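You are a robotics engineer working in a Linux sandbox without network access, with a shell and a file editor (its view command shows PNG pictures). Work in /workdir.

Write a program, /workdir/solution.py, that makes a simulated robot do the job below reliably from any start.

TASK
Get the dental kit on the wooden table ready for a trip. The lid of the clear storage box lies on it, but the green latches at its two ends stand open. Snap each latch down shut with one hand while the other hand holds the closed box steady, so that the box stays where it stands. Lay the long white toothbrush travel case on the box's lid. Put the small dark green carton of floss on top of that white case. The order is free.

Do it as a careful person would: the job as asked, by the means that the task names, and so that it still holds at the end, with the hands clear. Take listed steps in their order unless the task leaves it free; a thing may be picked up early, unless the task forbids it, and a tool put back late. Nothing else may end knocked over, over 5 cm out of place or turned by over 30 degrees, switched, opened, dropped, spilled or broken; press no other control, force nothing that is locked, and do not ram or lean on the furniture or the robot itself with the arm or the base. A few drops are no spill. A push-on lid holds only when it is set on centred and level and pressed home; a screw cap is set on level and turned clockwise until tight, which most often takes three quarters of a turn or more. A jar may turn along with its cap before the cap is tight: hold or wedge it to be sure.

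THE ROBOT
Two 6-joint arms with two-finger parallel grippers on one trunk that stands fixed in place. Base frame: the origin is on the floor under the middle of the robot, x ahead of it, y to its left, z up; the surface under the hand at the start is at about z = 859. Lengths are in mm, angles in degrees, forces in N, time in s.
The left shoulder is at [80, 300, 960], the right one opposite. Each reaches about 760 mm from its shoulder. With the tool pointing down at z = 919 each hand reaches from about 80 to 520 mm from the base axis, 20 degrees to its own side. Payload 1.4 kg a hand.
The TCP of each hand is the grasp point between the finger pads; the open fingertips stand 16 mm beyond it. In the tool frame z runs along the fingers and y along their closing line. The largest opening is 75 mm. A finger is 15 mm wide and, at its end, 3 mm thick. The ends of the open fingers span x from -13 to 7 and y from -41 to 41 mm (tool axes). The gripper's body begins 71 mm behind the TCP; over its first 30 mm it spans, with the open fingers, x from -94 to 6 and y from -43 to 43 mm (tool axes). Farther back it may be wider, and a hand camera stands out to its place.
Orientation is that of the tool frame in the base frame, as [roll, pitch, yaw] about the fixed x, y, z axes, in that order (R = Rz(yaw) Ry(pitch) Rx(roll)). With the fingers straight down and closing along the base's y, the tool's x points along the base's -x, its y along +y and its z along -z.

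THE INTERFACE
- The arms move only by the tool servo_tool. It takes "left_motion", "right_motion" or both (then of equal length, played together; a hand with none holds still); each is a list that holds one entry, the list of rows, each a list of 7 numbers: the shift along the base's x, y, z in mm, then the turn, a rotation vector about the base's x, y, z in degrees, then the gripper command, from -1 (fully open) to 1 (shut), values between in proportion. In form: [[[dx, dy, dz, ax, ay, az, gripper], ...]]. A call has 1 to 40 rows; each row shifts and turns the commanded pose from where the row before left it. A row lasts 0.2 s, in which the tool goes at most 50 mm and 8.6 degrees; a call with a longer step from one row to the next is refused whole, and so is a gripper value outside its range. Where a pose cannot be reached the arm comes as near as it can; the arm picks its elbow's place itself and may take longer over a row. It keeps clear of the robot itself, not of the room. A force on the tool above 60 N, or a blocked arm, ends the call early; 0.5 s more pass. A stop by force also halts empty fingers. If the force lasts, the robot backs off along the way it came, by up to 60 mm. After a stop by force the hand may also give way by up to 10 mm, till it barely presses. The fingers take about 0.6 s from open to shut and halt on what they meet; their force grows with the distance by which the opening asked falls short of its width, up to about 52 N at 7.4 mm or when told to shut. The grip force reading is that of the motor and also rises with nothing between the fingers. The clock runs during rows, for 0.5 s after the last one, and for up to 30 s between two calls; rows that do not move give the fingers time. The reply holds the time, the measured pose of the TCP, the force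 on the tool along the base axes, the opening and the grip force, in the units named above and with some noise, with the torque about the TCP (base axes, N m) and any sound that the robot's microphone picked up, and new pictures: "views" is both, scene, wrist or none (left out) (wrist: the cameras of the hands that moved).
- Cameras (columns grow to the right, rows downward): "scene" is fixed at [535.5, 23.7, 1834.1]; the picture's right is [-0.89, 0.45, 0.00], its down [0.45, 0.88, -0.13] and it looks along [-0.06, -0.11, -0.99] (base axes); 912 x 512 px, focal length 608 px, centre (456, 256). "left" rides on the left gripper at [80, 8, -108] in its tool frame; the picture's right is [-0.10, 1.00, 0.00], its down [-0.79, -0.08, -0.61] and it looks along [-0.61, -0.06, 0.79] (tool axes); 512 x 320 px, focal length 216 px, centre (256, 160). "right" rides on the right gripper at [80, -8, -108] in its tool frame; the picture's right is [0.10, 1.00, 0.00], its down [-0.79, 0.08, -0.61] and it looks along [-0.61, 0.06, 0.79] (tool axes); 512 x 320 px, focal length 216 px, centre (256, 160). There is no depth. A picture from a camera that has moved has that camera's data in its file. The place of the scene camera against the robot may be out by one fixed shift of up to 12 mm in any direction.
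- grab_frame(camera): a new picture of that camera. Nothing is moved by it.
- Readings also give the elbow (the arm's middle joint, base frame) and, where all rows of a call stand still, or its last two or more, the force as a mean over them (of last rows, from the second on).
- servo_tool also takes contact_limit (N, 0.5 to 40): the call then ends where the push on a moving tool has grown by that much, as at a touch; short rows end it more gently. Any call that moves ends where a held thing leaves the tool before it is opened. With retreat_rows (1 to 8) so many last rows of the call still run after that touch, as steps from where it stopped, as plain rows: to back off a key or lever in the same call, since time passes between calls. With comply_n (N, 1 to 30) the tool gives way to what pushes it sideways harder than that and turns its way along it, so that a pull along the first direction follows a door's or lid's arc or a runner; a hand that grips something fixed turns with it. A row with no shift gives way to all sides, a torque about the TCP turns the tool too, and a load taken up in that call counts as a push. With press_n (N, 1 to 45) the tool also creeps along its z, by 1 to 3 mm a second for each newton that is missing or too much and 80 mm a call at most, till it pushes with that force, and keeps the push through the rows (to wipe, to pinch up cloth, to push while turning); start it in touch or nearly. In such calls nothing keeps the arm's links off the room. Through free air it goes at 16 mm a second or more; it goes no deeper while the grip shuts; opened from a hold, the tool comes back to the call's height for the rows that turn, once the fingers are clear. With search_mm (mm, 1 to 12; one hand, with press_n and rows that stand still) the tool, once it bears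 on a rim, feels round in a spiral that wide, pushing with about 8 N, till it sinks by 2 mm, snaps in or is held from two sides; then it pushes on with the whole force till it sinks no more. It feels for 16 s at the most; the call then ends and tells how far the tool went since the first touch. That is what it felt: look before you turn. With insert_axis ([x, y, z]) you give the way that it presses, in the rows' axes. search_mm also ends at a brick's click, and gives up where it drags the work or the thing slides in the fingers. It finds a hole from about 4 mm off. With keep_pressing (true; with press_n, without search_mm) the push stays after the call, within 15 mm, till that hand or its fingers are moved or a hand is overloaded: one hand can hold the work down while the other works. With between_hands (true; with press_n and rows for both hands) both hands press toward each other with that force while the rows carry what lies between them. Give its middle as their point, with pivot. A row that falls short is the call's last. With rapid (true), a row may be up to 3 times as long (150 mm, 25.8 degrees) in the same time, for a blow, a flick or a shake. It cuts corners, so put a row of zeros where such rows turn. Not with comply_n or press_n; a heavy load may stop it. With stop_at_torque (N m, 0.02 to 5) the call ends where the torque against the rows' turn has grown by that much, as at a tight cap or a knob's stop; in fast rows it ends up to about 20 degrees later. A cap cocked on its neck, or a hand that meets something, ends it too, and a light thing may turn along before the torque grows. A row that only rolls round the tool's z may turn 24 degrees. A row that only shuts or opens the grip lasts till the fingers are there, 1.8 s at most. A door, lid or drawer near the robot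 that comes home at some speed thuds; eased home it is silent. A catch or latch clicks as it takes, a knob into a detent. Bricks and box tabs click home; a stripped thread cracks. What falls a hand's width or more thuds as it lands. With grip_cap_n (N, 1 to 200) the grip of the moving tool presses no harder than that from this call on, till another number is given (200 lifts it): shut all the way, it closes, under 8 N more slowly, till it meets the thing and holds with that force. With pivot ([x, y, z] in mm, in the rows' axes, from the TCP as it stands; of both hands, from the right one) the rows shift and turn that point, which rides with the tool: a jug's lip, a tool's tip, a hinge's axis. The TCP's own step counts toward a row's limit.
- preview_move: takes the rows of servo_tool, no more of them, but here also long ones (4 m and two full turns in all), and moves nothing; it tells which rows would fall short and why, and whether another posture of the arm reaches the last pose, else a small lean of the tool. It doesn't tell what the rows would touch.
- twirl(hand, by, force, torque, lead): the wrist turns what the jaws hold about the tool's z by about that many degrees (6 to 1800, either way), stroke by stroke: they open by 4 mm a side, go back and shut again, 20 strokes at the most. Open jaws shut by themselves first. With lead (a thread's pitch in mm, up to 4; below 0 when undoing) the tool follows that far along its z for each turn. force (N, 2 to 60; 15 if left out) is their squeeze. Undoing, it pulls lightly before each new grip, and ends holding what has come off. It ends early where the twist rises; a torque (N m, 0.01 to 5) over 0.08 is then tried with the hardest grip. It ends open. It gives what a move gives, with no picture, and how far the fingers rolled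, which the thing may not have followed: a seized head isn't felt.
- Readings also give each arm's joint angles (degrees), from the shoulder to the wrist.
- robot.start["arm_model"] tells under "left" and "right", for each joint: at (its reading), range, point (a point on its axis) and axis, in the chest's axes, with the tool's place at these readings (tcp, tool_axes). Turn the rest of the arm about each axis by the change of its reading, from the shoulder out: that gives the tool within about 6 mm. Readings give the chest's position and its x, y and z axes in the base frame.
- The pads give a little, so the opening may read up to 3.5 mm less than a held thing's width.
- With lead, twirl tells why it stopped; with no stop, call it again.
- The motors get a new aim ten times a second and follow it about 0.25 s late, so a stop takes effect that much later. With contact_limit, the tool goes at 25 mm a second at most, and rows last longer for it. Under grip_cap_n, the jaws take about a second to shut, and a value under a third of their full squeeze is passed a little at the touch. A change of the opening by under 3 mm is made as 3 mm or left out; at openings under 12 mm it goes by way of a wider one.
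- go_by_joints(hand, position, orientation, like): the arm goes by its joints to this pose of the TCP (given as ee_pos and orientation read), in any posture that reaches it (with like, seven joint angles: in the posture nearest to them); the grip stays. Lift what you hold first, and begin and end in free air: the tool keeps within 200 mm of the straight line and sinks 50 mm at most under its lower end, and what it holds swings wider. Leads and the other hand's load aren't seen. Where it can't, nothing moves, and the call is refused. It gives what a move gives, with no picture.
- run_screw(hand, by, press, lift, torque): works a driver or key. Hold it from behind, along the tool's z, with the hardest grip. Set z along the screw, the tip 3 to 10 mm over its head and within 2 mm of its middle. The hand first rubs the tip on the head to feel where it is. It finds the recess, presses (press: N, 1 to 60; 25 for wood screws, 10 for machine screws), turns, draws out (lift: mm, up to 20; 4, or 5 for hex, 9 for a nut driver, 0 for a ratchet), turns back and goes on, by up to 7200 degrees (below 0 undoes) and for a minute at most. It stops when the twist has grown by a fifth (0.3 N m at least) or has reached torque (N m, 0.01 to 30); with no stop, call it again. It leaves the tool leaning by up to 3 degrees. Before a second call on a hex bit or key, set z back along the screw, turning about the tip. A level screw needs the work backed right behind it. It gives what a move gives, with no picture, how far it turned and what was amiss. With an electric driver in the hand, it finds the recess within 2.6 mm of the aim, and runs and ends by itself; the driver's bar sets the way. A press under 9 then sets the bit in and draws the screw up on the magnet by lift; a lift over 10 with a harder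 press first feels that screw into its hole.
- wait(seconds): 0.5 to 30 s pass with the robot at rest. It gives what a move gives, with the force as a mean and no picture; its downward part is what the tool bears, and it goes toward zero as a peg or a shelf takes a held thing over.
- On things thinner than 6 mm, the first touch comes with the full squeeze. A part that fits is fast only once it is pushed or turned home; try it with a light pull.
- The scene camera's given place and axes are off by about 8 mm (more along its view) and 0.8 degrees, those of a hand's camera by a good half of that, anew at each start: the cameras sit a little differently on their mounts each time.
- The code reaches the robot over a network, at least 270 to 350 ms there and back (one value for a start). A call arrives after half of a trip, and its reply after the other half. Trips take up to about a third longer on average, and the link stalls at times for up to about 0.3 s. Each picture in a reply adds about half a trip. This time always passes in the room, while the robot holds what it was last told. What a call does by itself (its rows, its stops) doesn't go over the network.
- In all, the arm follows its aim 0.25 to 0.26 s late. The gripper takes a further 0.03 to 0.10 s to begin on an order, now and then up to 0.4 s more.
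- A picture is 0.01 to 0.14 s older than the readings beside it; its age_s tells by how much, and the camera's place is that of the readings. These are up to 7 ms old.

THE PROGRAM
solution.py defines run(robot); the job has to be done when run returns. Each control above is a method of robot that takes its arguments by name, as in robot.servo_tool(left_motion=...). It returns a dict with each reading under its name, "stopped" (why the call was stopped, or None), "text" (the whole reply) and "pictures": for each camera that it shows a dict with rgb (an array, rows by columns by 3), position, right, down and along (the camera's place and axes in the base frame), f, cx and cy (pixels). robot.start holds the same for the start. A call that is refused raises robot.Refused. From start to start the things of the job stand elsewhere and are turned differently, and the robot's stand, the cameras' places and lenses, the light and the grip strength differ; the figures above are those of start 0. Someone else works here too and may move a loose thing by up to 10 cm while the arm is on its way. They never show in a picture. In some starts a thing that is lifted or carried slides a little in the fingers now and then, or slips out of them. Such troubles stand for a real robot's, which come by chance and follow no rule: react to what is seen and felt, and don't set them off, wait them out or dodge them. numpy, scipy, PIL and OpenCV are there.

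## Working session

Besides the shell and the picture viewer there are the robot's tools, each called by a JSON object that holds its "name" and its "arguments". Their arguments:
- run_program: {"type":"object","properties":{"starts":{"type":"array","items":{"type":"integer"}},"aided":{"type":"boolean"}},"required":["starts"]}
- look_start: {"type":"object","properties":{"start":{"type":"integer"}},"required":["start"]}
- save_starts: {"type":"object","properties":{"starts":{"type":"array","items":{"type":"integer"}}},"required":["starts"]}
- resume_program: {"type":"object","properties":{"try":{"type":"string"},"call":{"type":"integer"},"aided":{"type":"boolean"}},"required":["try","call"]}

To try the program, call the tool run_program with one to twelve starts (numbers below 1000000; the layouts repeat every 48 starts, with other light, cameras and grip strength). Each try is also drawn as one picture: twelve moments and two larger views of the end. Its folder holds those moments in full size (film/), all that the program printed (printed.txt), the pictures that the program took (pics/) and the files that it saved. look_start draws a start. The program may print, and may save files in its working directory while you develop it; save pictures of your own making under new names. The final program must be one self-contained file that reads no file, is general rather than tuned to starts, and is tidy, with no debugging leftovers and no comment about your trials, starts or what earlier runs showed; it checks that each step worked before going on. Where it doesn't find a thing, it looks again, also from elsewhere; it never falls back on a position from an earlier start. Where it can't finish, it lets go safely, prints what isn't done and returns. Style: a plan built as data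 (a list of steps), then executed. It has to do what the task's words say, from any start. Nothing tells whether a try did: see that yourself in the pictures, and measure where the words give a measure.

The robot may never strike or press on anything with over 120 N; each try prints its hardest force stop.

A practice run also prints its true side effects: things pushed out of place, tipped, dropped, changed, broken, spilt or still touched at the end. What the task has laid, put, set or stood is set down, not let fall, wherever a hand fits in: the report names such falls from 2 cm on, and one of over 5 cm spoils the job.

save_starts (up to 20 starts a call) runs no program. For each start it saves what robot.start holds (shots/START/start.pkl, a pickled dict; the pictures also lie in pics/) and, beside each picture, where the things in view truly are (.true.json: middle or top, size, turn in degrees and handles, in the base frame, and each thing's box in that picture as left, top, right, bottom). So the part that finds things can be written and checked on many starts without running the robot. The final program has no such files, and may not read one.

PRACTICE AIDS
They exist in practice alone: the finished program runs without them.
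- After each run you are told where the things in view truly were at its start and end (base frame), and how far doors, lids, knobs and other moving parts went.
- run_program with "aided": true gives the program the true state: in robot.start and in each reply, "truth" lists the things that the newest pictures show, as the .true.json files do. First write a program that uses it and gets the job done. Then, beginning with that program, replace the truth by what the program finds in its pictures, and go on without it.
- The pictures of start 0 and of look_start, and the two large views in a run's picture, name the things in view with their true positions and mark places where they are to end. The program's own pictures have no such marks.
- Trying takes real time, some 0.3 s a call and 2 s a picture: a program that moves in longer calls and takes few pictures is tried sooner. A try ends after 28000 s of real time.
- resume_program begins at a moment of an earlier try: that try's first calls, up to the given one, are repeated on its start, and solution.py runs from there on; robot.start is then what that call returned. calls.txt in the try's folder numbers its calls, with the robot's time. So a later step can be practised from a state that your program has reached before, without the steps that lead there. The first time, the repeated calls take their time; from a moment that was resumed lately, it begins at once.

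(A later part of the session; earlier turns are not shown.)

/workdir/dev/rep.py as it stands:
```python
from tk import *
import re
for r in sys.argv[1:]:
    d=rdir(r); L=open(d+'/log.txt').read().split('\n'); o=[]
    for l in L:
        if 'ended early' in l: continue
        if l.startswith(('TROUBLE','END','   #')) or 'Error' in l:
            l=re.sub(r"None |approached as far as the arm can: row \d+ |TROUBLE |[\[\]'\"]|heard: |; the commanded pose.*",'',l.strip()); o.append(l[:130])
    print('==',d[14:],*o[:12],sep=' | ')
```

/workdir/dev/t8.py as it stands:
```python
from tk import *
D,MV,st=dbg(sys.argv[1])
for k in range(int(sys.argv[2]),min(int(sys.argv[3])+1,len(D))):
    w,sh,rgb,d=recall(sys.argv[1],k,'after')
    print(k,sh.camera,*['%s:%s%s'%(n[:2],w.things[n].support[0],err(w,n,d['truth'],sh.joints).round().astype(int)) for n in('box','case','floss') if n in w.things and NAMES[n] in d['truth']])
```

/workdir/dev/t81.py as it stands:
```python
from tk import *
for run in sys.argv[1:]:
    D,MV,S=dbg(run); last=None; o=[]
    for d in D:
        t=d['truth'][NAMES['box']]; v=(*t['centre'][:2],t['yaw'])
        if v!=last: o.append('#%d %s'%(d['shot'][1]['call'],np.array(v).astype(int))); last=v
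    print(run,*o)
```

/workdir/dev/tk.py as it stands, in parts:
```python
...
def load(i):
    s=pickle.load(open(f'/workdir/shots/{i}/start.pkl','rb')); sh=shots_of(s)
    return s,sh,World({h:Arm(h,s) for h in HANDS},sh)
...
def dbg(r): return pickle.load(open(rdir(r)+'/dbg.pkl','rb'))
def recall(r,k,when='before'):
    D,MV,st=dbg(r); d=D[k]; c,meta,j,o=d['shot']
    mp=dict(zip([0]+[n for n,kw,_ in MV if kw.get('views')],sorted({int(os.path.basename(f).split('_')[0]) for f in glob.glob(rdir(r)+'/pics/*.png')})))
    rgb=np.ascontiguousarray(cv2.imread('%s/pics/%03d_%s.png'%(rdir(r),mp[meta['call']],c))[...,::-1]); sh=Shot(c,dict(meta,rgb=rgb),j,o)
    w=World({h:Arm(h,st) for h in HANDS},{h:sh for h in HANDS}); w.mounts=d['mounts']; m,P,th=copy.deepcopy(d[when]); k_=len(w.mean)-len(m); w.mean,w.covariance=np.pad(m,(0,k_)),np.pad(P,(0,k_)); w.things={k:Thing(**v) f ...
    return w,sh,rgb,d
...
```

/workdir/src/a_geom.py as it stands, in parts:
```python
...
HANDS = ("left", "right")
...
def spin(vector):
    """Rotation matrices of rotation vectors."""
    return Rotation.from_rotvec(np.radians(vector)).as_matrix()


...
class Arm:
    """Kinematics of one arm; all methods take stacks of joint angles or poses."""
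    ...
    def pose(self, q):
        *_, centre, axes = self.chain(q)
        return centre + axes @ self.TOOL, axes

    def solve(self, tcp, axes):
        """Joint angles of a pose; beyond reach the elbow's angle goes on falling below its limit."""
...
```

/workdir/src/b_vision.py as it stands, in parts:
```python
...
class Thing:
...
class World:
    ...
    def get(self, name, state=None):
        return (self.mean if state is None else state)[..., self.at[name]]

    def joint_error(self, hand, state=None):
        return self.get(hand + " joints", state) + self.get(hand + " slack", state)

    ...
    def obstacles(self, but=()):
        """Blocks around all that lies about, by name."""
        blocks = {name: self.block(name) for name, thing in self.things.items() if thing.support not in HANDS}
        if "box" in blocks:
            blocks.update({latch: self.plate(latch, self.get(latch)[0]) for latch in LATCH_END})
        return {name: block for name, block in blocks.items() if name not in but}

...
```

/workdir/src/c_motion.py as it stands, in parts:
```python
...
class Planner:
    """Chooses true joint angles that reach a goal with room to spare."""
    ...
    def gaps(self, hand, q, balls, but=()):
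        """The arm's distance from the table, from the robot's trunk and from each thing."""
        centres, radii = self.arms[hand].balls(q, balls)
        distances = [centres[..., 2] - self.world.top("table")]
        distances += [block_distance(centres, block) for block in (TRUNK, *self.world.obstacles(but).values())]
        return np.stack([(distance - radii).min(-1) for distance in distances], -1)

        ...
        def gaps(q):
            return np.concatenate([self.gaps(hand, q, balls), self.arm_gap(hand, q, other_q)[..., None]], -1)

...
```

{"name": "run_program", "arguments": {"starts": [105,153,126,120,80,128,129,130], "aided": true}}

```text
start 105: the program ran to its end; ended at 279 s after 115 calls; force stops 0; side effects: none; picture: runs/058_start105/film.png
truly, at the start (base frame, mm): clear storage box middle [516.0, 36.0, 892.0], turned -123.0 degrees; clear box front latch middle [400.0, 117.0, 939.0], turned to 90.0 degrees (shut 0.0, open 90.0); clear box back latch middle [638.0, -36.0, 939.0], turned to 90.0 degrees (shut 0.0, open 90.0); toothbrush travel case middle [494.0, -182.0, 873.0], turned 72.0 degrees; clear box lid middle [516.0, 36.0, 932.0], turned -123.0 degrees; mint floss pack middle [579.0, 294.0, 866.0], turned 3.0 degrees; throat lozenges pack middle [564.0, 248.0, 877.0], turned 179.0 degrees; whitening strips box middle [449.0, 61.0, 876.0], turned -123.0 degrees; guest towel middle [593.0, -449.0, 857.0], its own corners [[340.0, -286.0, 857.0], [327.0, -577.0, 860.0], [829.0, -603.0, 857.0], [842.0, -311.0, 858.0]], 100% lying open; toothbrush middle [542.0, 55.0, 899.0], turned -123.0 degrees; floss picks box middle [549.0, 14.0, 876.0], turned -123.0 degrees; rechargeable battery middle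 [732.0, 155.0, 867.0], turned -95.0 degrees; cotton scarf middle [617.0, 600.0, 857.0], its own corners [[369.0, 860.0, 857.0], [364.0, 363.0, 859.0], [863.0, 345.0, 857.0], [868.0, 842.0, 858.0]], 100% lying open; rechargeable battery middle [731.0, 124.0, 867.0], turned -91.0 degrees; rechargeable battery middle [730.0, 93.0, 867.0], turned -87.0 degrees; battery dish middle [730.0, 77.0, 866.0], turned -91.0 degrees
truly, at the end (base frame, mm): clear storage box middle [516.0, 36.0, 892.0], turned -123.0 degrees; clear box front latch middle [407.0, 113.0, 920.0], turned to -0.0 degrees (shut 0.0, open 90.0); clear box back latch middle [630.0, -33.0, 920.0], turned to -0.0 degrees (shut 0.0, open 90.0); toothbrush travel case middle [516.0, 36.0, 955.0], turned 77.0 degrees; clear box lid middle [516.0, 36.0, 932.0], turned -123.0 degrees; mint floss pack middle [512.0, 36.0, 981.0], turned -10.0 degrees; throat lozenges pack middle [564.0, 248.0, 877.0], turned 179.0 degrees; guest towel middle [593.0, -449.0, 857.0], its own corners [[340.0, -286.0, 857.0], [327.0, -577.0, 860.0], [829.0, -603.0, 857.0], [842.0, -311.0, 858.0]], 100% lying open; whitening strips box middle [449.0, 61.0, 876.0], turned -123.0 degrees; cotton scarf middle [617.0, 600.0, 857.0], its own corners [[369.0, 860.0, 857.0], [364.0, 363.0, 859.0], [863.0, 345.0, 857.0], [868.0, 842.0, 858.0]], 100% lying open
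truly, parts that move: clear box front latch turns from 0 (shut) to 90 (open) degrees: 90 at the start, -0 to 90 on the way, -0 at the end; clear box back latch turns from 0 (shut) to 90 (open) degrees: 90 at the start, -0 to 90 on the way, -0 at the end; battery tester button slides from 0 (shut) to 2 (open) mm: -0 at the start, -0 to -0 on the way, -0 at the end

start 153: the program ran to its end; ended at 254 s after 103 calls; force stops 0; side effects: none; picture: runs/058_start153/film.png
truly, at the start (base frame, mm): clear storage box middle [516.0, 36.0, 892.0], turned -123.0 degrees; clear box front latch middle [400.0, 117.0, 939.0], turned to 90.0 degrees (shut 0.0, open 90.0); clear box back latch middle [638.0, -36.0, 939.0], turned to 90.0 degrees (shut 0.0, open 90.0); toothbrush travel case middle [494.0, -182.0, 873.0], turned 72.0 degrees; clear box lid middle [516.0, 36.0, 932.0], turned -123.0 degrees; mint floss pack middle [579.0, 294.0, 866.0], turned 3.0 degrees; throat lozenges pack middle [564.0, 248.0, 877.0], turned 179.0 degrees; whitening strips box middle [449.0, 61.0, 876.0], turned -123.0 degrees; guest towel middle [593.0, -449.0, 857.0], its own corners [[340.0, -286.0, 857.0], [327.0, -577.0, 860.0], [829.0, -603.0, 857.0], [842.0, -311.0, 858.0]], 100% lying open; toothbrush middle [542.0, 55.0, 899.0], turned -123.0 degrees; floss picks box middle [549.0, 14.0, 876.0], turned -123.0 degrees; battery tester button middle [733.0, -165.0, 877.0], slid to -0.0 (shut 0.0, open 2.0); rechargeable battery middle [732.0, 155.0, 867.0], turned -95.0 degrees; cotton scarf middle [617.0, 600.0, 857.0], its own corners [[369.0, 860.0, 857.0], [364.0, 363.0, 859.0], [863.0, 345.0, 857.0], [868.0, 842.0, 858.0]], 100% lying open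; rechargeable battery middle [731.0, 124.0, 867.0], turned -91.0 degrees; battery tester middle [750.0, -153.0, 868.0], turned -99.0 degrees
truly, at the end (base frame, mm): clear storage box middle [513.0, 38.0, 892.0], turned -124.0 degrees; clear box front latch middle [405.0, 116.0, 920.0], turned to -0.0 degrees (shut 0.0, open 90.0); clear box back latch middle [626.0, -32.0, 920.0], turned to -0.0 degrees (shut 0.0, open 90.0); toothbrush travel case middle [518.0, 37.0, 955.0], turned 75.0 degrees; clear box lid middle [513.0, 38.0, 932.0], turned -124.0 degrees; mint floss pack middle [516.0, 37.0, 981.0], turned -11.0 degrees; throat lozenges pack middle [564.0, 248.0, 877.0], turned 179.0 degrees; guest towel middle [593.0, -449.0, 857.0], its own corners [[340.0, -286.0, 857.0], [327.0, -577.0, 860.0], [829.0, -603.0, 857.0], [842.0, -311.0, 858.0]], 100% lying open; whitening strips box middle [446.0, 64.0, 876.0], turned -124.0 degrees; cotton scarf middle [617.0, 600.0, 857.0], its own corners [[369.0, 860.0, 857.0], [364.0, 363.0, 859.0], [863.0, 345.0, 857.0], [868.0, 842.0, 858.0]], 100% lying open
truly, parts that move: clear box front latch turns from 0 (shut) to 90 (open) degrees: 90 at the start, 0 to 90 on the way, -0 at the end; clear box back latch turns from 0 (shut) to 90 (open) degrees: 90 at the start, -0 to 90 on the way, -0 at the end; battery tester button slides from 0 (shut) to 2 (open) mm: -0 at the start, -0 to -0 on the way, -0 at the end

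start 126: the program ran to its end; ended at 276 s after 113 calls; force stops 0; side effects: kit box was pushed out of place; picture: runs/058_start126/film.png
truly, at the start (base frame, mm): clear storage box middle [490.0, 71.0, 900.0], turned -129.0 degrees; clear box front latch middle [382.0, 163.0, 947.0], turned to 90.0 degrees (shut 0.0, open 90.0); clear box back latch middle [603.0, -13.0, 947.0], turned to 90.0 degrees (shut 0.0, open 90.0); toothbrush travel case middle [601.0, -187.0, 881.0], turned -117.0 degrees; clear box lid middle [490.0, 71.0, 940.0], turned -129.0 degrees; mint floss pack middle [507.0, 263.0, 874.0], turned 146.0 degrees; whitening strips box middle [426.0, 103.0, 884.0], turned -129.0 degrees; toothbrush middle [518.0, 87.0, 907.0], turned -129.0 degrees; guest towel middle [618.0, -470.0, 865.0], its own corners [[367.0, -303.0, 865.0], [350.0, -594.0, 868.0], [851.0, -628.0, 865.0], [868.0, -337.0, 866.0]], 100% lying open; floss picks box middle [521.0, 46.0, 884.0], turned -129.0 degrees; throat lozenges pack middle [698.0, 266.0, 886.0], turned 178.0 degrees; cotton scarf middle [659.0, 578.0, 865.0], its own corners [[415.0, 842.0, 865.0], [402.0, 346.0, 867.0], [901.0, 319.0, 865.0], [914.0, 815.0, 866.0]], 100% lying open; battery tester middle [779.0, -177.0, 876.0], turned -100.0 degrees; rechargeable battery middle [766.0, 131.0, 875.0], turned -96.0 degrees; rechargeable battery middle [765.0, 100.0, 875.0], turned -92.0 degrees; rechargeable battery middle [764.0, 69.0, 875.0], turned -88.0 degrees
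truly, at the end (base frame, mm): clear storage box middle [463.0, 133.0, 900.0], turned -142.0 degrees; clear box front latch middle [386.0, 241.0, 928.0], turned to -0.0 degrees (shut 0.0, open 90.0); clear box back latch middle [549.0, 30.0, 928.0], turned to -0.0 degrees (shut 0.0, open 90.0); toothbrush travel case middle [484.0, 72.0, 963.0], turned -97.0 degrees; clear box lid middle [463.0, 133.0, 940.0], turned -142.0 degrees; mint floss pack middle [460.0, 75.0, 989.0], turned 180.0 degrees; whitening strips box middle [431.0, 201.0, 884.0], turned -142.0 degrees; toothbrush middle [513.0, 166.0, 907.0], turned -142.0 degrees; guest towel middle [618.0, -470.0, 865.0], its own corners [[367.0, -303.0, 865.0], [350.0, -594.0, 868.0], [851.0, -628.0, 865.0], [868.0, -337.0, 866.0]], 100% lying open; floss picks box middle [498.0, 111.0, 884.0], turned -142.0 degrees
truly, parts that move: clear box front latch turns from 0 (shut) to 90 (open) degrees: 90 at the start, -0 to 90 on the way, -0 at the end; clear box back latch turns from 0 (shut) to 90 (open) degrees: 90 at the start, -0 to 90 on the way, -0 at the end; battery tester button slides from 0 (shut) to 2 (open) mm: -0 at the start, -0 to -0 on the way, -0 at the end

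start 120: the program ran to its end; ended at 276 s after 108 calls; force stops 0; side effects: none; picture: runs/058_start120/film.png
truly, at the start (base frame, mm): clear storage box middle [515.0, -81.0, 890.0], turned 178.0 degrees; clear box front latch middle [526.0, 60.0, 937.0], turned to 90.0 degrees (shut 0.0, open 90.0); clear box back latch middle [515.0, -223.0, 937.0], turned to 90.0 degrees (shut 0.0, open 90.0); toothbrush travel case middle [579.0, -279.0, 872.0], turned 106.0 degrees; clear box lid middle [515.0, -81.0, 931.0], turned 178.0 degrees; mint floss pack middle [473.0, 134.0, 865.0], turned -150.0 degrees; throat lozenges pack middle [538.0, 152.0, 875.0], turned -174.0 degrees; floss picks box middle [514.0, -121.0, 874.0], turned 178.0 degrees; toothbrush middle [545.0, -94.0, 898.0], turned 178.0 degrees; cotton scarf middle [612.0, 471.0, 856.0], its own corners [[334.0, 699.0, 856.0], [389.0, 206.0, 858.0], [887.0, 248.0, 856.0], [832.0, 741.0, 856.0]], 100% lying open; whitening strips box middle [503.0, -10.0, 874.0], turned 178.0 degrees; guest towel middle [715.0, -573.0, 856.0], its own corners [[444.0, -442.0, 856.0], [466.0, -732.0, 859.0], [967.0, -697.0, 856.0], [945.0, -406.0, 857.0]], 100% lying open; battery tester button middle [819.0, -274.0, 875.0], slid to -0.0 (shut 0.0, open 2.0); battery tester middle [835.0, -260.0, 866.0], turned -92.0 degrees; rechargeable battery middle [795.0, -111.0, 866.0], turned -80.0 degrees
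truly, at the end (base frame, mm): clear storage box middle [516.0, -80.0, 890.0], turned 178.0 degrees; clear box front latch middle [527.0, 53.0, 919.0], turned to -0.0 degrees (shut 0.0, open 90.0); clear box back latch middle [515.0, -213.0, 919.0], turned to -0.0 degrees (shut 0.0, open 90.0); toothbrush travel case middle [510.0, -72.0, 953.0], turned 169.0 degrees; clear box lid middle [516.0, -80.0, 931.0], turned 178.0 degrees; mint floss pack middle [509.0, -73.0, 979.0], turned -102.0 degrees; cotton scarf middle [612.0, 471.0, 856.0], its own corners [[334.0, 699.0, 856.0], [389.0, 206.0, 858.0], [887.0, 248.0, 856.0], [832.0, 741.0, 856.0]], 100% lying open; throat lozenges pack middle [538.0, 152.0, 875.0], turned -174.0 degrees; floss picks box middle [514.0, -120.0, 874.0], turned 178.0 degrees; toothbrush middle [546.0, -93.0, 898.0], turned 178.0 degrees
truly, parts that move: clear box front latch turns from 0 (shut) to 90 (open) degrees: 90 at the start, -0 to 90 on the way, -0 at the end; clear box back latch turns from 0 (shut) to 90 (open) degrees: 90 at the start, -0 to 90 on the way, -0 at the end; battery tester button slides from 0 (shut) to 2 (open) mm: -0 at the start, -0 to -0 on the way, -0 at the end

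start 80: the program ran to its end; ended at 258 s after 107 calls; force stops 0; side effects: none; picture: runs/058_start80/film.png
truly, at the start (base frame, mm): clear storage box middle [553.0, 77.0, 900.0], turned 164.0 degrees; clear box front latch middle [597.0, 212.0, 947.0], turned to 90.0 degrees (shut 0.0, open 90.0); clear box back latch middle [518.0, -60.0, 947.0], turned to 90.0 degrees (shut 0.0, open 90.0); toothbrush travel case middle [573.0, -218.0, 881.0], turned -132.0 degrees; clear box lid middle [553.0, 77.0, 941.0], turned 164.0 degrees; mint floss pack middle [508.0, 306.0, 875.0], turned -16.0 degrees; whitening strips box middle [558.0, 148.0, 884.0], turned 164.0 degrees; guest towel middle [608.0, -476.0, 866.0], its own corners [[362.0, -302.0, 866.0], [337.0, -592.0, 868.0], [836.0, -641.0, 866.0], [862.0, -350.0, 867.0]], 100% lying open; floss picks box middle [542.0, 39.0, 884.0], turned 164.0 degrees; throat lozenges pack middle [700.0, 258.0, 887.0], turned 176.0 degrees; toothbrush middle [579.0, 57.0, 908.0], turned 164.0 degrees; battery tester button middle [760.0, -199.0, 885.0], slid to -0.0 (shut 0.0, open 2.0); cotton scarf middle [679.0, 571.0, 865.0], its own corners [[443.0, 842.0, 866.0], [415.0, 346.0, 867.0], [913.0, 305.0, 866.0], [941.0, 801.0, 866.0]], 100% lying open; battery tester middle [778.0, -188.0, 876.0], turned -102.0 degrees; rechargeable battery middle [774.0, 121.0, 876.0], turned -98.0 degrees; rechargeable battery middle [772.0, 90.0, 876.0], turned -94.0 degrees
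truly, at the end (base frame, mm): clear storage box middle [553.0, 77.0, 900.0], turned 164.0 degrees; clear box front latch middle [595.0, 203.0, 928.0], turned to -0.0 degrees (shut 0.0, open 90.0); clear box back latch middle [521.0, -53.0, 928.0], turned to -0.0 degrees (shut 0.0, open 90.0); toothbrush travel case middle [554.0, 68.0, 962.0], turned -30.0 degrees; clear box lid middle [553.0, 77.0, 941.0], turned 164.0 degrees; mint floss pack middle [556.0, 67.0, 988.0], turned 16.0 degrees; guest towel middle [608.0, -476.0, 866.0], its own corners [[362.0, -302.0, 866.0], [337.0, -592.0, 868.0], [836.0, -641.0, 866.0], [862.0, -350.0, 867.0]], 100% lying open; whitening strips box middle [558.0, 148.0, 884.0], turned 164.0 degrees
truly, parts that move: clear box front latch turns from 0 (shut) to 90 (open) degrees: 90 at the start, -0 to 90 on the way, -0 at the end; clear box back latch turns from 0 (shut) to 90 (open) degrees: 90 at the start, -0 to 90 on the way, -0 at the end; battery tester button slides from 0 (shut) to 2 (open) mm: -0 at the start, -0 to -0 on the way, -0 at the end

start 128: the program ran to its end; ended at 256 s after 103 calls; force stops 0; side effects: none; picture: runs/058_start128/film.png
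truly, at the start (base frame, mm): clear storage box middle [553.0, 77.0, 900.0], turned 164.0 degrees; clear box front latch middle [597.0, 212.0, 947.0], turned to 90.0 degrees (shut 0.0, open 90.0); clear box back latch middle [518.0, -60.0, 947.0], turned to 90.0 degrees (shut 0.0, open 90.0); toothbrush travel case middle [573.0, -218.0, 881.0], turned -132.0 degrees; clear box lid middle [553.0, 77.0, 941.0], turned 164.0 degrees; mint floss pack middle [508.0, 306.0, 875.0], turned -16.0 degrees; whitening strips box middle [558.0, 148.0, 884.0], turned 164.0 degrees; guest towel middle [608.0, -476.0, 866.0], its own corners [[362.0, -302.0, 866.0], [337.0, -592.0, 868.0], [836.0, -641.0, 866.0], [862.0, -350.0, 867.0]], 100% lying open; floss picks box middle [542.0, 39.0, 884.0], turned 164.0 degrees; throat lozenges pack middle [700.0, 258.0, 887.0], turned 176.0 degrees; toothbrush middle [579.0, 57.0, 908.0], turned 164.0 degrees; battery tester button middle [760.0, -199.0, 885.0], slid to -0.0 (shut 0.0, open 2.0); cotton scarf middle [679.0, 571.0, 865.0], its own corners [[443.0, 842.0, 866.0], [415.0, 346.0, 867.0], [913.0, 305.0, 866.0], [941.0, 801.0, 866.0]], 100% lying open; battery tester middle [778.0, -188.0, 876.0], turned -102.0 degrees; rechargeable battery middle [774.0, 121.0, 876.0], turned -98.0 degrees; rechargeable battery middle [772.0, 90.0, 876.0], turned -94.0 degrees
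truly, at the end (base frame, mm): clear storage box middle [552.0, 77.0, 900.0], turned 164.0 degrees; clear box front latch middle [593.0, 204.0, 928.0], turned to -0.0 degrees (shut 0.0, open 90.0); clear box back latch middle [520.0, -52.0, 928.0], turned to -0.0 degrees (shut 0.0, open 90.0); toothbrush travel case middle [556.0, 68.0, 962.0], turned -26.0 degrees; clear box lid middle [552.0, 77.0, 941.0], turned 164.0 degrees; mint floss pack middle [556.0, 64.0, 988.0], turned -70.0 degrees; guest towel middle [608.0, -476.0, 866.0], its own corners [[362.0, -302.0, 866.0], [337.0, -592.0, 868.0], [836.0, -641.0, 866.0], [862.0, -350.0, 867.0]], 100% lying open; whitening strips box middle [557.0, 148.0, 884.0], turned 164.0 degrees
truly, parts that move: clear box front latch turns from 0 (shut) to 90 (open) degrees: 90 at the start, -0 to 90 on the way, -0 at the end; clear box back latch turns from 0 (shut) to 90 (open) degrees: 90 at the start, -0 to 90 on the way, -0 at the end; battery tester button slides from 0 (shut) to 2 (open) mm: -0 at the start, -0 to -0 on the way, -0 at the end

start 129: the program ran to its end; ended at 268 s after 108 calls; force stops 0; side effects: none; picture: runs/058_start129/film.png
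truly, at the start (base frame, mm): clear storage box middle [527.0, 61.0, 886.0], turned 125.0 degrees; clear box front latch middle [646.0, 138.0, 933.0], turned to 90.0 degrees (shut 0.0, open 90.0); clear box back latch middle [415.0, -25.0, 933.0], turned to 90.0 degrees (shut 0.0, open 90.0); toothbrush travel case middle [636.0, -190.0, 867.0], turned 57.0 degrees; clear box lid middle [527.0, 61.0, 927.0], turned 125.0 degrees; mint floss pack middle [424.0, 244.0, 861.0], turned -111.0 degrees; throat lozenges pack middle [596.0, 250.0, 870.0], turned 178.0 degrees; whitening strips box middle [576.0, 113.0, 870.0], turned 125.0 degrees; floss picks box middle [495.0, 38.0, 870.0], turned 125.0 degrees; toothbrush middle [535.0, 29.0, 894.0], turned 125.0 degrees; guest towel middle [650.0, -491.0, 852.0], its own corners [[397.0, -326.0, 852.0], [383.0, -617.0, 854.0], [884.0, -647.0, 852.0], [899.0, -355.0, 853.0]], 100% lying open; cotton scarf middle [680.0, 558.0, 852.0], its own corners [[434.0, 819.0, 852.0], [426.0, 323.0, 853.0], [925.0, 301.0, 852.0], [933.0, 797.0, 852.0]], 100% lying open; battery tester button middle [791.0, -208.0, 871.0], slid to -0.0 (shut 0.0, open 2.0); battery tester middle [808.0, -196.0, 862.0], turned -100.0 degrees; rechargeable battery middle [792.0, 112.0, 862.0], turned -96.0 degrees
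truly, at the end (base frame, mm): clear storage box middle [527.0, 61.0, 886.0], turned 125.0 degrees; clear box front latch middle [639.0, 134.0, 914.0], turned to -0.0 degrees (shut 0.0, open 90.0); clear box back latch middle [421.0, -19.0, 914.0], turned to -0.0 degrees (shut 0.0, open 90.0); toothbrush travel case middle [527.0, 51.0, 949.0], turned 124.0 degrees; clear box lid middle [527.0, 61.0, 927.0], turned 125.0 degrees; mint floss pack middle [528.0, 50.0, 975.0], turned -149.0 degrees; throat lozenges pack middle [596.0, 250.0, 870.0], turned 178.0 degrees; guest towel middle [650.0, -491.0, 852.0], its own corners [[397.0, -326.0, 852.0], [383.0, -617.0, 854.0], [884.0, -647.0, 852.0], [899.0, -355.0, 853.0]], 100% lying open
truly, parts that move: clear box front latch turns from 0 (shut) to 90 (open) degrees: 90 at the start, -0 to 90 on the way, -0 at the end; clear box back latch turns from 0 (shut) to 90 (open) degrees: 90 at the start, -0 to 90 on the way, -0 at the end; battery tester button slides from 0 (shut) to 2 (open) mm: -0 at the start, -0 to -0 on the way, -0 at the end

start 130: the program ran to its end; ended at 257 s after 107 calls; force stops 0; side effects: none; picture: runs/058_start130/film.png
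truly, at the start (base frame, mm): clear storage box middle [554.0, 22.0, 892.0], turned -176.0 degrees; clear box front latch middle [547.0, 164.0, 939.0], turned to 90.0 degrees (shut 0.0, open 90.0); clear box back latch middle [570.0, -119.0, 939.0], turned to 90.0 degrees (shut 0.0, open 90.0); toothbrush travel case middle [576.0, -184.0, 873.0], turned -74.0 degrees; clear box lid middle [554.0, 22.0, 932.0], turned -176.0 degrees; mint floss pack middle [461.0, 262.0, 866.0], turned 70.0 degrees; throat lozenges pack middle [643.0, 281.0, 877.0], turned -173.0 degrees; whitening strips box middle [533.0, 91.0, 876.0], turned -176.0 degrees; floss picks box middle [557.0, -18.0, 876.0], turned -176.0 degrees; toothbrush middle [584.0, 13.0, 899.0], turned -176.0 degrees; guest towel middle [771.0, -389.0, 857.0], its own corners [[497.0, -265.0, 857.0], [526.0, -555.0, 860.0], [1026.0, -508.0, 857.0], [997.0, -218.0, 858.0]], 100% lying open; rechargeable battery middle [821.0, 228.0, 867.0], turned -87.0 degrees; cotton scarf middle [643.0, 652.0, 857.0], its own corners [[360.0, 873.0, 857.0], [427.0, 381.0, 859.0], [923.0, 435.0, 857.0], [856.0, 927.0, 858.0]], 100% lying open; rechargeable battery middle [825.0, 197.0, 867.0], turned -83.0 degrees
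truly, at the end (base frame, mm): clear storage box middle [554.0, 24.0, 892.0], turned -176.0 degrees; clear box front latch middle [549.0, 157.0, 920.0], turned to -0.0 degrees (shut 0.0, open 90.0); clear box back latch middle [569.0, -108.0, 920.0], turned to -0.0 degrees (shut 0.0, open 90.0); toothbrush travel case middle [548.0, 24.0, 955.0], turned -17.0 degrees; clear box lid middle [554.0, 24.0, 932.0], turned -176.0 degrees; mint floss pack middle [548.0, 21.0, 981.0], turned -69.0 degrees; throat lozenges pack middle [643.0, 281.0, 877.0], turned -173.0 degrees; whitening strips box middle [533.0, 93.0, 876.0], turned -176.0 degrees
truly, parts that move: clear box front latch turns from 0 (shut) to 90 (open) degrees: 90 at the start, -0 to 90 on the way, -0 at the end; clear box back latch turns from 0 (shut) to 90 (open) degrees: 90 at the start, -0 to 90 on the way, -0 at the end; battery tester button slides from 0 (shut) to 2 (open) mm: -0 at the start, -0 to -0 on the way, -0 at the end
```

```bash
cd /workdir/dev; python3 rep.py 058:105 058:153 058:126 058:120 058:80 058:128 058:129 058:130; python3 t81.py 058:105 058:153 058:126 058:120 058:80 058:128 058:129 058:130; grep -n -A70 "^put ('case'" ../runs/058_start126/log.txt | cut -c1-200
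```

```text
== | 058_start105 | #31 click | #55 click | END #115 cpu 41
== | 058_start153 | #32 click | #52 click | END #103 cpu 38
== | 058_start126 | #35 click | #58 click | END #113 cpu 41
== | 058_start120 | #32 click | #54 click | END #108 cpu 39
== | 058_start80 | #32 click | #51 click | END #107 cpu 37
== | 058_start128 | #31 click | #51 click | END #103 cpu 37
== | 058_start129 | #30 click | #50 click | END #108 cpu 38
== | 058_start130 | #31 click | #51 click | END #107 cpu 37
058:105 #0 [ 516   36 -123] #65 [ 515   36 -123] #84 [ 516   36 -123]
058:153 #0 [ 516   36 -123] #39 [ 517   36 -123] #61 [ 513   38 -124]
058:126 #0 [ 490   71 -129] #42 [ 492   71 -129] #67 [ 491   72 -129] #79 [ 463  133 -142]
058:120 #0 [515 -81 178] #39 [515 -82 178] #63 [516 -80 178]
058:80 #0 [553  77 164] #39 [553  76 164] #60 [553  77 164]
058:128 #0 [553  77 164] #38 [552  75 164] #60 [553  76 164] #78 [552  77 164]
058:129 #0 [527  61 125]
058:130 #0 [ 554   22 -176] #38 [ 554   18 -175] #60 [ 553   24 -176] #105 [ 554   24 -176]
55:put ('case', 'box') #62 cpu 20
56-   plan ('right', 'case', 'box', 1) 101 [26.  -9.  -9.7 59.4 -8.5  0.2 26.3]
57-   plan ('right', 'case', 'box', 3) 46 [-45.3   1.4   2.  -16.1  -5.9   8.8  30.2]
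58-   fingers 75 74.9 0.0
59-   21 observe #67 right [['case']] [-3.2 -0.2 -3.6] fi 98/91/0 te!36/15/0 te!36/15/0 te!32/16/0 te!33/16/0 te!36/15/0 ca!7/3/0 ca!7/3/0 ca!7/3/0 ca!9/3/0 ca!0/2/0 ca 86/79/7 ca!49/76/6 
60-   plan ('right', 'case', 'box', 1) 139 [  8.6 -15.9 -13.7  -1.3 -29.5  -7.8  29. ]
61-   plan ('right', 'case', 'box', 3) 45 [-45.3   1.1   1.8  -4.9  -9.2   0.1  31.3]
62-   22 observe #70 right [['case']] [0.7 1.1 0.9] fi 98/90/0 te 66/56/0 te 66/56/0 te 66/56/0 te 66/56/0 te 66/56/0 ca 95/74/2 ca 95/74/0 ca!43/74/4 
63-   go right #71 err [ 0.3  0.7 -0.5] F [-2.3 -0.9 -0.8]
64-   23 observe #72 right [['case']] [-0.3  2.  -0.4] fi 100/91/0 te 83/71/1 ca 91/59/1 ca 89/59/0 ca!45/58/1 
65-   go right #73 err [-1.   0.8  0.2] F [-5.6 -2.  -1.1]
66-   24 observe #74 right [['case']] [ 0.3 -1.7 -1. ] fi 79/82/0 ca 76/42/1 ca 76/41/1 ca!22/54/0 
67-   fingers 0 51.4 14.2
68-   width 51.4 14.2 #75
69-   go right #76 err [ -2.1  -2.1 -12.7] F [-5.  -2.3 -2.2]
70-   width 51.4 13.9 #76
71-   25 observe #77 scene [['box']]  bo 97/72/3 bo 99/75/2 lo 86/84/0 fl 75/78/1 ca 100/30/1 te 100/87/1 
72-   width 51.1 12.6 #78
73-   26 observe #79 right [['case']] [0.1 0.  1.8] te!50/77/1 te!53/76/1 te!53/77/1 te!44/71/0 te!53/77/1 ca 72/91/2 ca 70/91/2 ca 70/91/2 ca 70/91/2 ca 72/91/2 ca 61/89/2 
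74-   go right #81 err [ 0.1  0.  -1.8] F [-3.5 -3.2 -1.6]
75-   27 observe #82 right [['case']] [-1.9  1.4 -2.6] bo!0/0/0 bo!6/0/0 lo 86/47/1 ca 74/84/0 ca 62/82/0 
76-   width 51.1 12.2 #82
77-   go right #83 err [3.1 1.  8.7] F [3.5 4.9 4. ]
78-   width 51.1 12.8 #83
79-release ('right', 'case', 'box') #83 cpu 29
80-   fingers 73.1 73.1 0.1
81-   go right #85 err [ 0.9 -0.3 -3.1] F [ 0.4  0.5 -0.8]
82-search ('case', 'box') #85 cpu 29
83-   28 observe #87 scene [{'floss', 'tester', 'box', 'lozenges', 'case'}]  bo!1/0/0 bo!1/0/0 lo 89/88/0 lo 91/88/0 fl 73/82/0 fl 75/82/0 ca 88/97/1 ca 86/97/0 te 100/94/0 te 100/96/0 
84-   29 find #87 scene ['box']  bo 98/87/2 bo 98/87/2 True
85-put ('floss', 'case') #87 cpu 30
86-   plan ('left', 'floss', 'case', 0) 100 [  4.3 -11.9  -1.4   1.9   0.   26.1   8.4]
87-   plan ('left', 'floss', 'case', 1) 236 [ 28.4  17.2 -20.   -8.1   0.    0.6  60. ]
88-   plan ('left', 'floss', 'case', 3) 195 [-24.  -18.8  -0.3  10.8   0.    5.9   3.7]
89-   fingers 63.4 63.0 0.1
90-   30 observe #91 left [['floss']] [-0.2  2.1 -0.4] lo 98/83/0 fl 88/83/1 fl 88/83/0 fl 66/80/0 fl 61/84/0 
91-   go left #93 err [-0.5 -1.2 -0.5] F [-5.3  0.1 -1.1]
92-   31 observe #94 left [['floss']] [ 1.8 -2.3  5.3] lo 69/45/0 lo 87/51/3 fl 69/82/7 fl 69/82/6 fl 65/83/8 fl 65/83/8 fl 69/83/8 fl 100/86/0 fl 96/84/0 fl 85/84/0 
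93-   go left #97 err [-1.7  1.2  2.2] F [-0.7  1.3  5.7]
94-   32 observe #98 left [['floss']] [-2.4  0.9 -3. ] lo!67/2/0 lo!73/4/1 lo!77/1/1 
95-   fingers 0 45.8 4.6
96-   width 45.8 4.6 #99
97-   go left #100 err [ 0.8  1.7 -1.1] F [ 5.6 -0.5  0.3]
98-   width 45.8 4.6 #100
99-   33 observe #101 scene [['case']]  bo 91/59/0 lo 86/91/0 fl 100/86/1 te 100/94/0 ca 88/97/0 ca 88/97/0 
100-   width 45.8 4.7 #102
101-   34 observe #103 left [['floss']] [-0.6 -1.2 -1.8] bo!56/54/1 bo 91/53/1 lo 70/65/1 lo 70/65/1 lo 70/65/1 lo 70/65/1 lo 70/65/1 ca 91/69/3 fl 98/84/3 fl 98/83/1 
102-   go left #105 err [ 0.1 -0.1 -1.6] F [-6.8  2.7 -4.7]
103-   35 observe #106 left [['floss']] [-0.4 -1.3  0.1] bo 90/58/1 lo 68/65/1 lo 68/65/1 lo 68/65/1 lo 68/65/1 lo 70/65/1 ca 91/67/2 fl 98/83/0 fl 98/83/0 
104-   width 45.8 4.6 #106
105-   go left #107 err [0.1 1.  1.1] F [ 4.4 -2.1  3. ]
106-   width 45.8 4.7 #107
107-release ('left', 'floss', 'case') #107 cpu 40
108-   fingers 67.8 67.9 0.1
109-   go left #109 err [-2.4 -0.   0.2] F [ 0.  -0.4 -0.6]
110-search ('floss', 'case') #109 cpu 40
111-   36 observe #111 scene [{'floss', 'tester', 'box', 'lozenges', 'case'}]  bo 94/62/0 bo 94/64/0 lo 89/88/0 lo 89/88/0 fl 88/82/2 fl 88/82/0 ca!55/93/1 ca 88/95/0 te 100/95/0 te 100/96/0 
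112-withdraw () #111 cpu 40
113-search ('box', 'case', 'floss') #111 cpu 40
114-   37 observe #112 scene [{'floss', 'tester', 'box', 'lozenges', 'case'}]  bo 90/62/0 bo 92/63/0 lo 89/88/0 lo 89/88/0 fl 89/82/0 fl 89/82/0 ca 86/95/0 ca 86/95/0 te 100/96/0 te 100/96/0 
115-   38 find #113 scene ['box']  bo 100/86/2 bo 100/86/2 False
116-END #113 cpu 41
```

View /workdir/runs/058_start126/film.png

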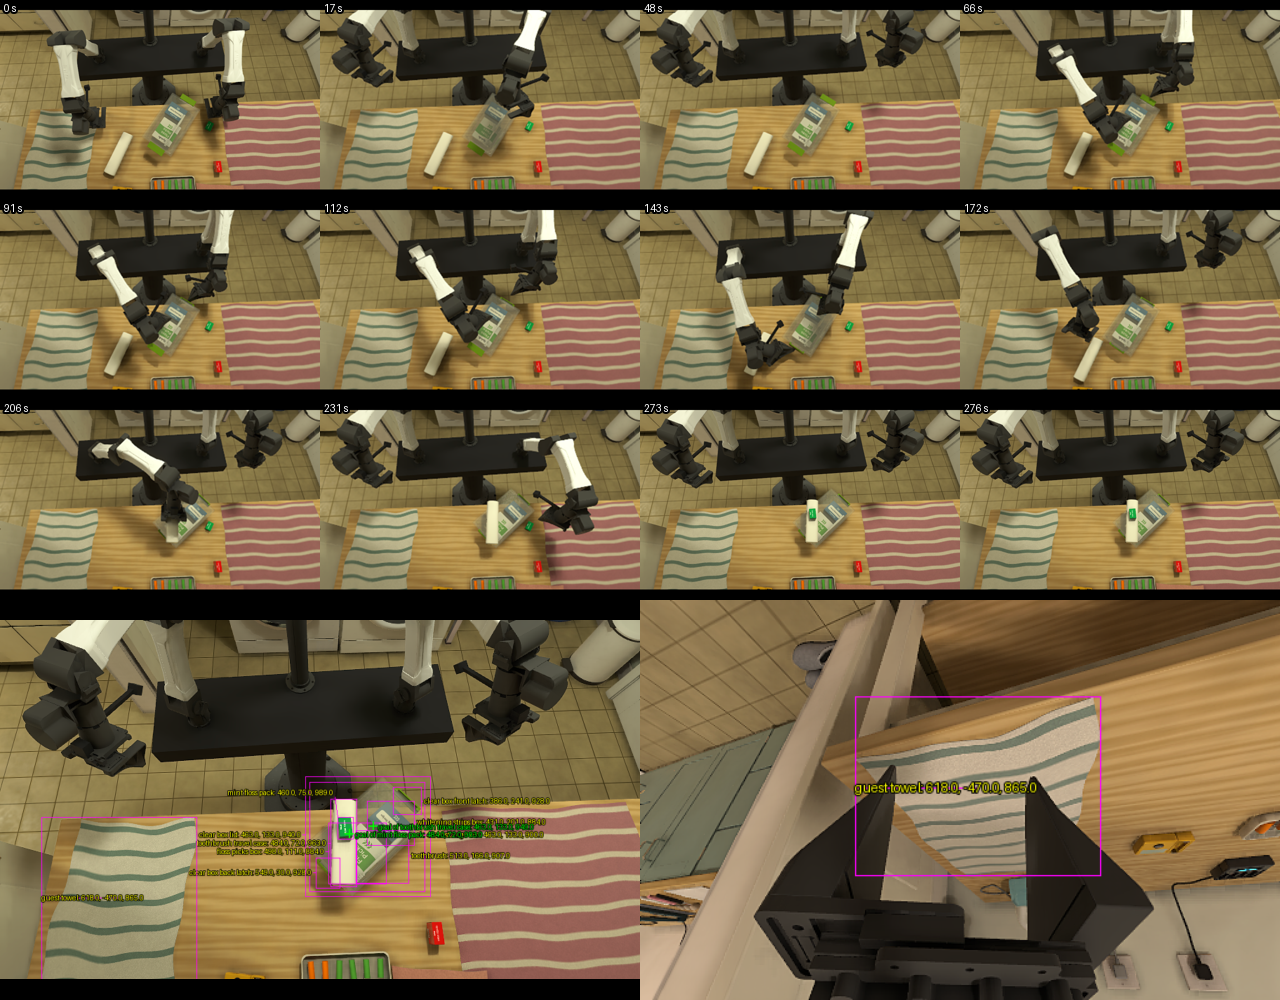

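```bash
cd /workdir/dev; cat x5.py; cat tk.py; python3 t8.py 058:126 21 28; sed -n 74,84p ../runs/058_start126/calls.txt | cut -c1-200; ls ../runs/058_start126/pics | tail -22
```

```text
# x5.py RUN:START FROM TO thing : writes a solution.py that repeats the recorded calls after FROM and prints where the thing is
from tk import *
D,MV,S=dbg(sys.argv[1]); calls=[(n,{k:v for k,v in kw.items() if k!='views'}) for n,kw,r in MV if int(sys.argv[2])<n<=int(sys.argv[3])]
open('/workdir/solution.py','w').write('''CALLS=%r
def run(robot):
    for n,kw in CALLS:
        if 'hand' in kw: robot.go_by_joints(**kw); continue
        r=robot.servo_tool(views='scene',**kw); t=r['truth']; t=t.get('things',t) if isinstance(t,dict) else t
        print(n,[k[0] for k in kw],*[(x['centre'],x['yaw']) for x in t if x['name']==%r],r['stopped'] or '')
'''%(calls,NAMES[sys.argv[4]]))
import sys,pickle,json,time,glob,os
for _f in sorted(glob.glob('/workdir/src/[a-d]_*.py')): exec(compile(open(_f).read(),_f,'exec'))
np.set_printoptions(suppress=True,precision=1,linewidth=200)
NAMES={'box':'clear storage box','case':'toothbrush travel case','floss':'mint floss pack','lozenges':'throat lozenges pack','tester':'battery tester'}
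def shots_of(rep,last=None):
    r=rep if 'left_ee_pos' in rep else last
    j={h:np.delete(np.array(r[h+'_joint angles'],float),2) for h in HANDS}; o={h:r[h+'_gripper_width'] for h in HANDS}
    return {c:Shot(c,p,j,o) for c,p in rep.get('pictures',{}).items()}
def truth(rep):
    t=rep['truth']
    if isinstance(t,dict): t=t.get('things',t)
    return {x['name']:x for x in t}
def start_truth(i):
    T={}
    for c in('left','right','scene'): T.update({x['name']:x for x in json.load(open(f'/workdir/shots/{i}/pics/000_{c}.true.json'))['things']})
    return T
def err(w,n,T,joints=None):
    t=T.get(NAMES[n])
    if t is None or n not in w.things: return None
    o,A,s=w.block(n,None,joints); c=o+A[:,2]*s[2]/2
    y=heading(A[:,0])-t['yaw']-(90 if t['size'][0]>t['size'][1] else 0)
    return np.r_[c-t['centre'],(y+90)%180-90]
def draw(w,shot,rgb,k=1):
    im=rgb.copy(); cl=w.clear_of_robot(shot); im[...,2]=np.where(cl>0,im[...,2],np.minimum(im[...,2].astype(int)+50,255))
    im=cv2.resize(im,None,fx=k,fy=k,interpolation=cv2.INTER_CUBIC if k>1 else cv2.INTER_AREA)
    for p in [n for n in w.things if n!='box']+(list(LATCH_END) if 'box' in w.things else [])+(['finger A','finger B'] if shot.camera in HANDS else []):
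        px,d=w.project(w.points(p,shot),shot)
        if d.min()<10: continue
        q=(np.clip((px+.5)*k-.5,-3000,3000)*16).astype(np.int32); f=p.startswith('fi')
        cv2.polylines(im,[q if f else cv2.convexHull(q)],not f,(255,0,255),1,cv2.LINE_AA,4)
    return im
def sheet(tiles,cols,out='/workdir/dev/z.png'):
    h=max(t.shape[0] for t in tiles); wd=max(t.shape[1] for t in tiles)
    M=np.zeros((h*((len(tiles)+cols-1)//cols),wd*cols,3),np.uint8)
    for k,t in enumerate(tiles): M[k//cols*h:k//cols*h+t.shape[0],k%cols*wd:k%cols*wd+t.shape[1]]=t
    cv2.imwrite(out,M[...,::-1])
def label(im,s):
    im=np.ascontiguousarray(im); cv2.putText(im,str(s),(4,14),0,.45,(0,0,0),3); cv2.putText(im,str(s),(4,14),0,.45,(255,255,0),1); return im
def load(i):
    s=pickle.load(open(f'/workdir/shots/{i}/start.pkl','rb')); sh=shots_of(s)
    return s,sh,World({h:Arm(h,s) for h in HANDS},sh)
import functools,copy
def rdir(r): return r if os.path.isdir(r) else sorted(glob.glob('/workdir/runs/'+(r.replace(':','_start') if ':' in r else '*_start'+r)))[-1]
@functools.lru_cache(4)
def dbg(r): return pickle.load(open(rdir(r)+'/dbg.pkl','rb'))
def recall(r,k,when='before'):
    D,MV,st=dbg(r); d=D[k]; c,meta,j,o=d['shot']
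    mp=dict(zip([0]+[n for n,kw,_ in MV if kw.get('views')],sorted({int(os.path.basename(f).split('_')[0]) for f in glob.glob(rdir(r)+'/pics/*.png')})))
    rgb=np.ascontiguousarray(cv2.imread('%s/pics/%03d_%s.png'%(rdir(r),mp[meta['call']],c))[...,::-1]); sh=Shot(c,dict(meta,rgb=rgb),j,o)
    w=World({h:Arm(h,st) for h in HANDS},{h:sh for h in HANDS}); w.mounts=d['mounts']; m,P,th=copy.deepcopy(d[when]); k_=len(w.mean)-len(m); w.mean,w.covariance=np.pad(m,(0,k_)),np.pad(P,(0,k_)); w.things={k:Thing(**v) for k,v in th.items()}
    return w,sh,rgb,d
def dots(w,sh,im,names,k):
    for n in names:
        if n not in w.things: continue
        for p in (LATCH_END if n=='box' else [n]):
            _,pl,nm=w.outline(p,sh,w.mean); fo,va,iv=w.edges(pl,nm,4,n,sh,w.clear_view(p,sh))
            for a,b,v,i in zip(pl,fo,va,iv):
                if i: cv2.circle(im,tuple(((b if v else a)*k+k/2).astype(int).tolist()),2,(0,80,255) if v else (255,0,0),-1)
    return im
21 right bo:t[14 -1  4  0] ca:t[  4 -11  -1  -1] fl:t[13 -3 -2 -1]
22 right bo:t[14 -1  4  0] ca:t[ 9 -8 -1 -1] fl:t[14 -3 -1 -1]
23 right bo:t[14 -1  4  0] ca:t[ 9 -8 -1 -1] fl:t[13 -3 -1 -1]
24 right bo:t[14 -1  4  0] ca:t[ 9 -8 -1 -1] fl:t[13 -3 -1 -1]
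25 scene bo:t[13  1  4 -1] ca:r[ 9 -7  1 -1] fl:t[13 -3 -1 -1]
26 right bo:t[ 41 -60   4  12] ca:r[11 -6  6 -1] fl:t[13 -3 -1 -1]
27 right bo:t[ 41 -60   4  12] ca:r[11 -6  2 -1] fl:t[13 -3 -2 -1]
28 scene bo:t[ 41 -61   4  12] ca:b[ 8 -4 -2 -1] fl:t[14 -4 -2 -1]
74 188.5 s servo_tool
75 192.1 s servo_tool
76 193.7 s servo_tool
77 194.8 s servo_tool
78 199.8 s servo_tool
79 200.8 s servo_tool
80 203.4 s servo_tool
81 204.6 s servo_tool
82 205.6 s servo_tool
83 207.7 s servo_tool
84 210.0 s servo_tool
107_right.json
107_right.png
114_scene.json
114_scene.png
119_left.json
119_left.png
122_left.json
122_left.png
127_left.json
127_left.png
130_scene.json
130_scene.png
132_left.json
132_left.png
135_left.json
135_left.png
141_scene.json
141_scene.png
142_scene.json
142_scene.png
143_scene.json
143_scene.png
```

```bash
cd /workdir/dev; cat > t83.py <<'EOF'
from tk import *
run=sys.argv[1]; N=[int(a) for a in sys.argv[2:]]
D,MV,S=dbg(run); arms={h:Arm(h,S) for h in HANDS}; cmd={h:arms[h].pose(np.delete(np.array(S[h+'_joint angles'],float),2)) for h in HANDS}
w=recall(run,0,'after')[0]; last=S
for n,kw,rep in MV:
    for h in HANDS:
        rows=np.array(kw.get(h+'_motion',[[]])[0]); Q=[arms[h].solve(*cmd[h])]
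        for row in rows: cmd[h]=cmd[h][0]+row[:3],spin(row[3:6])@cmd[h][1]; Q.append(arms[h].solve(*cmd[h]))
        if len(rows) and n in N:
            ds=[d for d in D if d['shot'][1]['call']<n]; d=ds[-1]; w.mean,_,th=d['after']; w.things={k:Thing(**v) for k,v in th.items()}; P=Planner(w)
            names=['table','trunk',*w.obstacles()]; print('#',n,h,names,'low',arms[h].low,'high',arms[h].high,'jerr',w.joint_error(h))
            B=P.load(h,rep[h+'_gripper_width'])
            def line(tag,q): print(tag,q,arms[h].pose(q+w.joint_error(h))[0],P.gaps(h,q+w.joint_error(h),B).round().astype(int))
            line('was',np.delete(np.array(last[h+'_joint angles']),2))
            for q in Q: line('cmd',q)
            line('now',np.delete(np.array(rep[h+'_joint angles']),2))
    last=rep
EOF
python3 t83.py 058:126 76 78
```

```text
# 76 right ['table', 'trunk', 'box', 'lozenges', 'case', 'floss', 'tester', 'latch A', 'latch B'] low [-148.   -88.    21.8  -88.     2.  -118. ] high [173. 118. 175.  88. 178. 118.] jerr [-0.7  0.2  0.2 -0.9  0.1  0.6]
was [ 22.1  55.5  52.   38.9 122.5  39.3] [ 633.4 -145.7  882. ] [  3  76   6 333  -1 285 108 209  31]
cmd [ 21.8  55.9  52.   38.9 122.   39.2] [ 633.6 -147.4  877.9] [ -1  76   7 334  -2 287 107 211  33]
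cmd [ 22.6  56.2  48.8  43.1 123.1  41.1] [ 629.4 -142.3  888. ] [  9  75   3 330  -1 280 112 203  27]
cmd [ 23.   56.2  45.4  47.8 123.4  43. ] [ 624.5 -139.7  901.2] [ 22  75   1 330  -1 278 117 197  27]
cmd [ 23.5  56.2  42.1  52.4 123.8  44.9] [ 619.  -137.6  914.2] [ 35  75   0 332   2 276 124 191  31]
cmd [ 23.5  56.2  42.1  52.4 123.8  44.9] [ 619.  -137.6  914.2] [ 35  75   0 332   2 276 124 191  31]
now [ 23.1  56.   43.9  51.4 123.1  44.1] [ 617.3 -140.5  906.2] [ 28  75   5 333  -3 279 125 193  29]
# 78 right ['table', 'trunk', 'box', 'lozenges', 'floss', 'tester', 'latch A', 'latch B'] low [-148.   -88.    21.8  -88.     2.  -118. ] high [173. 118. 175.  88. 178. 118.] jerr [-0.6  0.1  0.3 -0.9  0.1  0.5]
was [ 23.1  56.   43.9  51.4 123.1  44.1] [ 617.2 -140.3  906.5] [ 20  75  -2 333 279  41 195  30]
cmd [ 23.5  56.2  42.1  52.4 123.8  44.9] [ 618.9 -137.4  914.6] [ 30  75  -3 332 276  41 193  32]
cmd [ 24.7  53.8  43.   53.5 126.1  41.5] [ 610.2 -135.9  933. ] [ 49  78   2 334 283  56 189  38]
cmd [ 26.3  52.2  42.4  55.4 128.5  39. ] [ 601.5 -131.1  952. ] [ 64  80   6 335 287  76 184  45]
cmd [ 27.8  50.6  41.7  57.2 130.   37. ] [ 592.8 -124.1  970.3] [ 80  82   7 336 292  96 179  46]
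cmd [ 29.3  49.2  40.9  58.8 129.9  35.5] [ 584.1 -113.1  986.4] [ 95  83  18 336 295 115 174  45]
cmd [ 30.7  48.   39.8  60.1 128.3  34.8] [575.8 -97.9 999.3] [110  85  31 336 296 132 167  46]
cmd [ 32.   47.3  38.7  61.  125.9  35.5] [ 568.6  -79.7 1008.1] [121  86  41 332 285 148 158  48]
cmd [ 33.3  47.4  37.5  61.6 123.1  36.5] [ 562.2  -60.3 1009.6] [126  85  45 321 272 158 147  48]
cmd [ 34.5  48.7  36.5  61.9 120.9  37.6] [ 556.8  -42.  1001.1] [117  83  38 301 257 157 133  40]
cmd [ 36.   49.1  35.3  62.3 118.9  38.9] [ 549.1  -21.8 1001.7] [115  82  38 282 244 169 120  39]
cmd [ 37.8  49.8  34.1  62.7 117.8  40.2] [ 540.4   -2.1 1001.1] [113  81  35 262 230 183 107  36]
cmd [ 39.9  50.6  32.8  63.3 117.8  41.5] [530.4  17.  999.6] [110  79  32 243 215 200  94  32]
cmd [ 42.4  51.7  31.5  64.1 119.3  42.6] [518.8  35.1 997.5] [110  77  30 228 200 218  80  30]
cmd [ 45.2  52.8  30.2  65.  121.5  43.3] [505.6  52.1 995. ] [109  75  29 215 186 237  65  33]
cmd [ 48.3  53.9  28.9  66.2 125.   43.8] [490.8  67.8 993. ] [111  72  30 206 174 258  46  48]
cmd [ 48.3  53.9  28.9  66.2 125.   43.8] [490.8  67.8 993. ] [111  72  30 206 174 258  46  48]
now [ 48.3  52.1  31.9  65.  124.4  43.8] [487.6  66.9 994.3] [112  76  31 208 175 260  46  50]
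```

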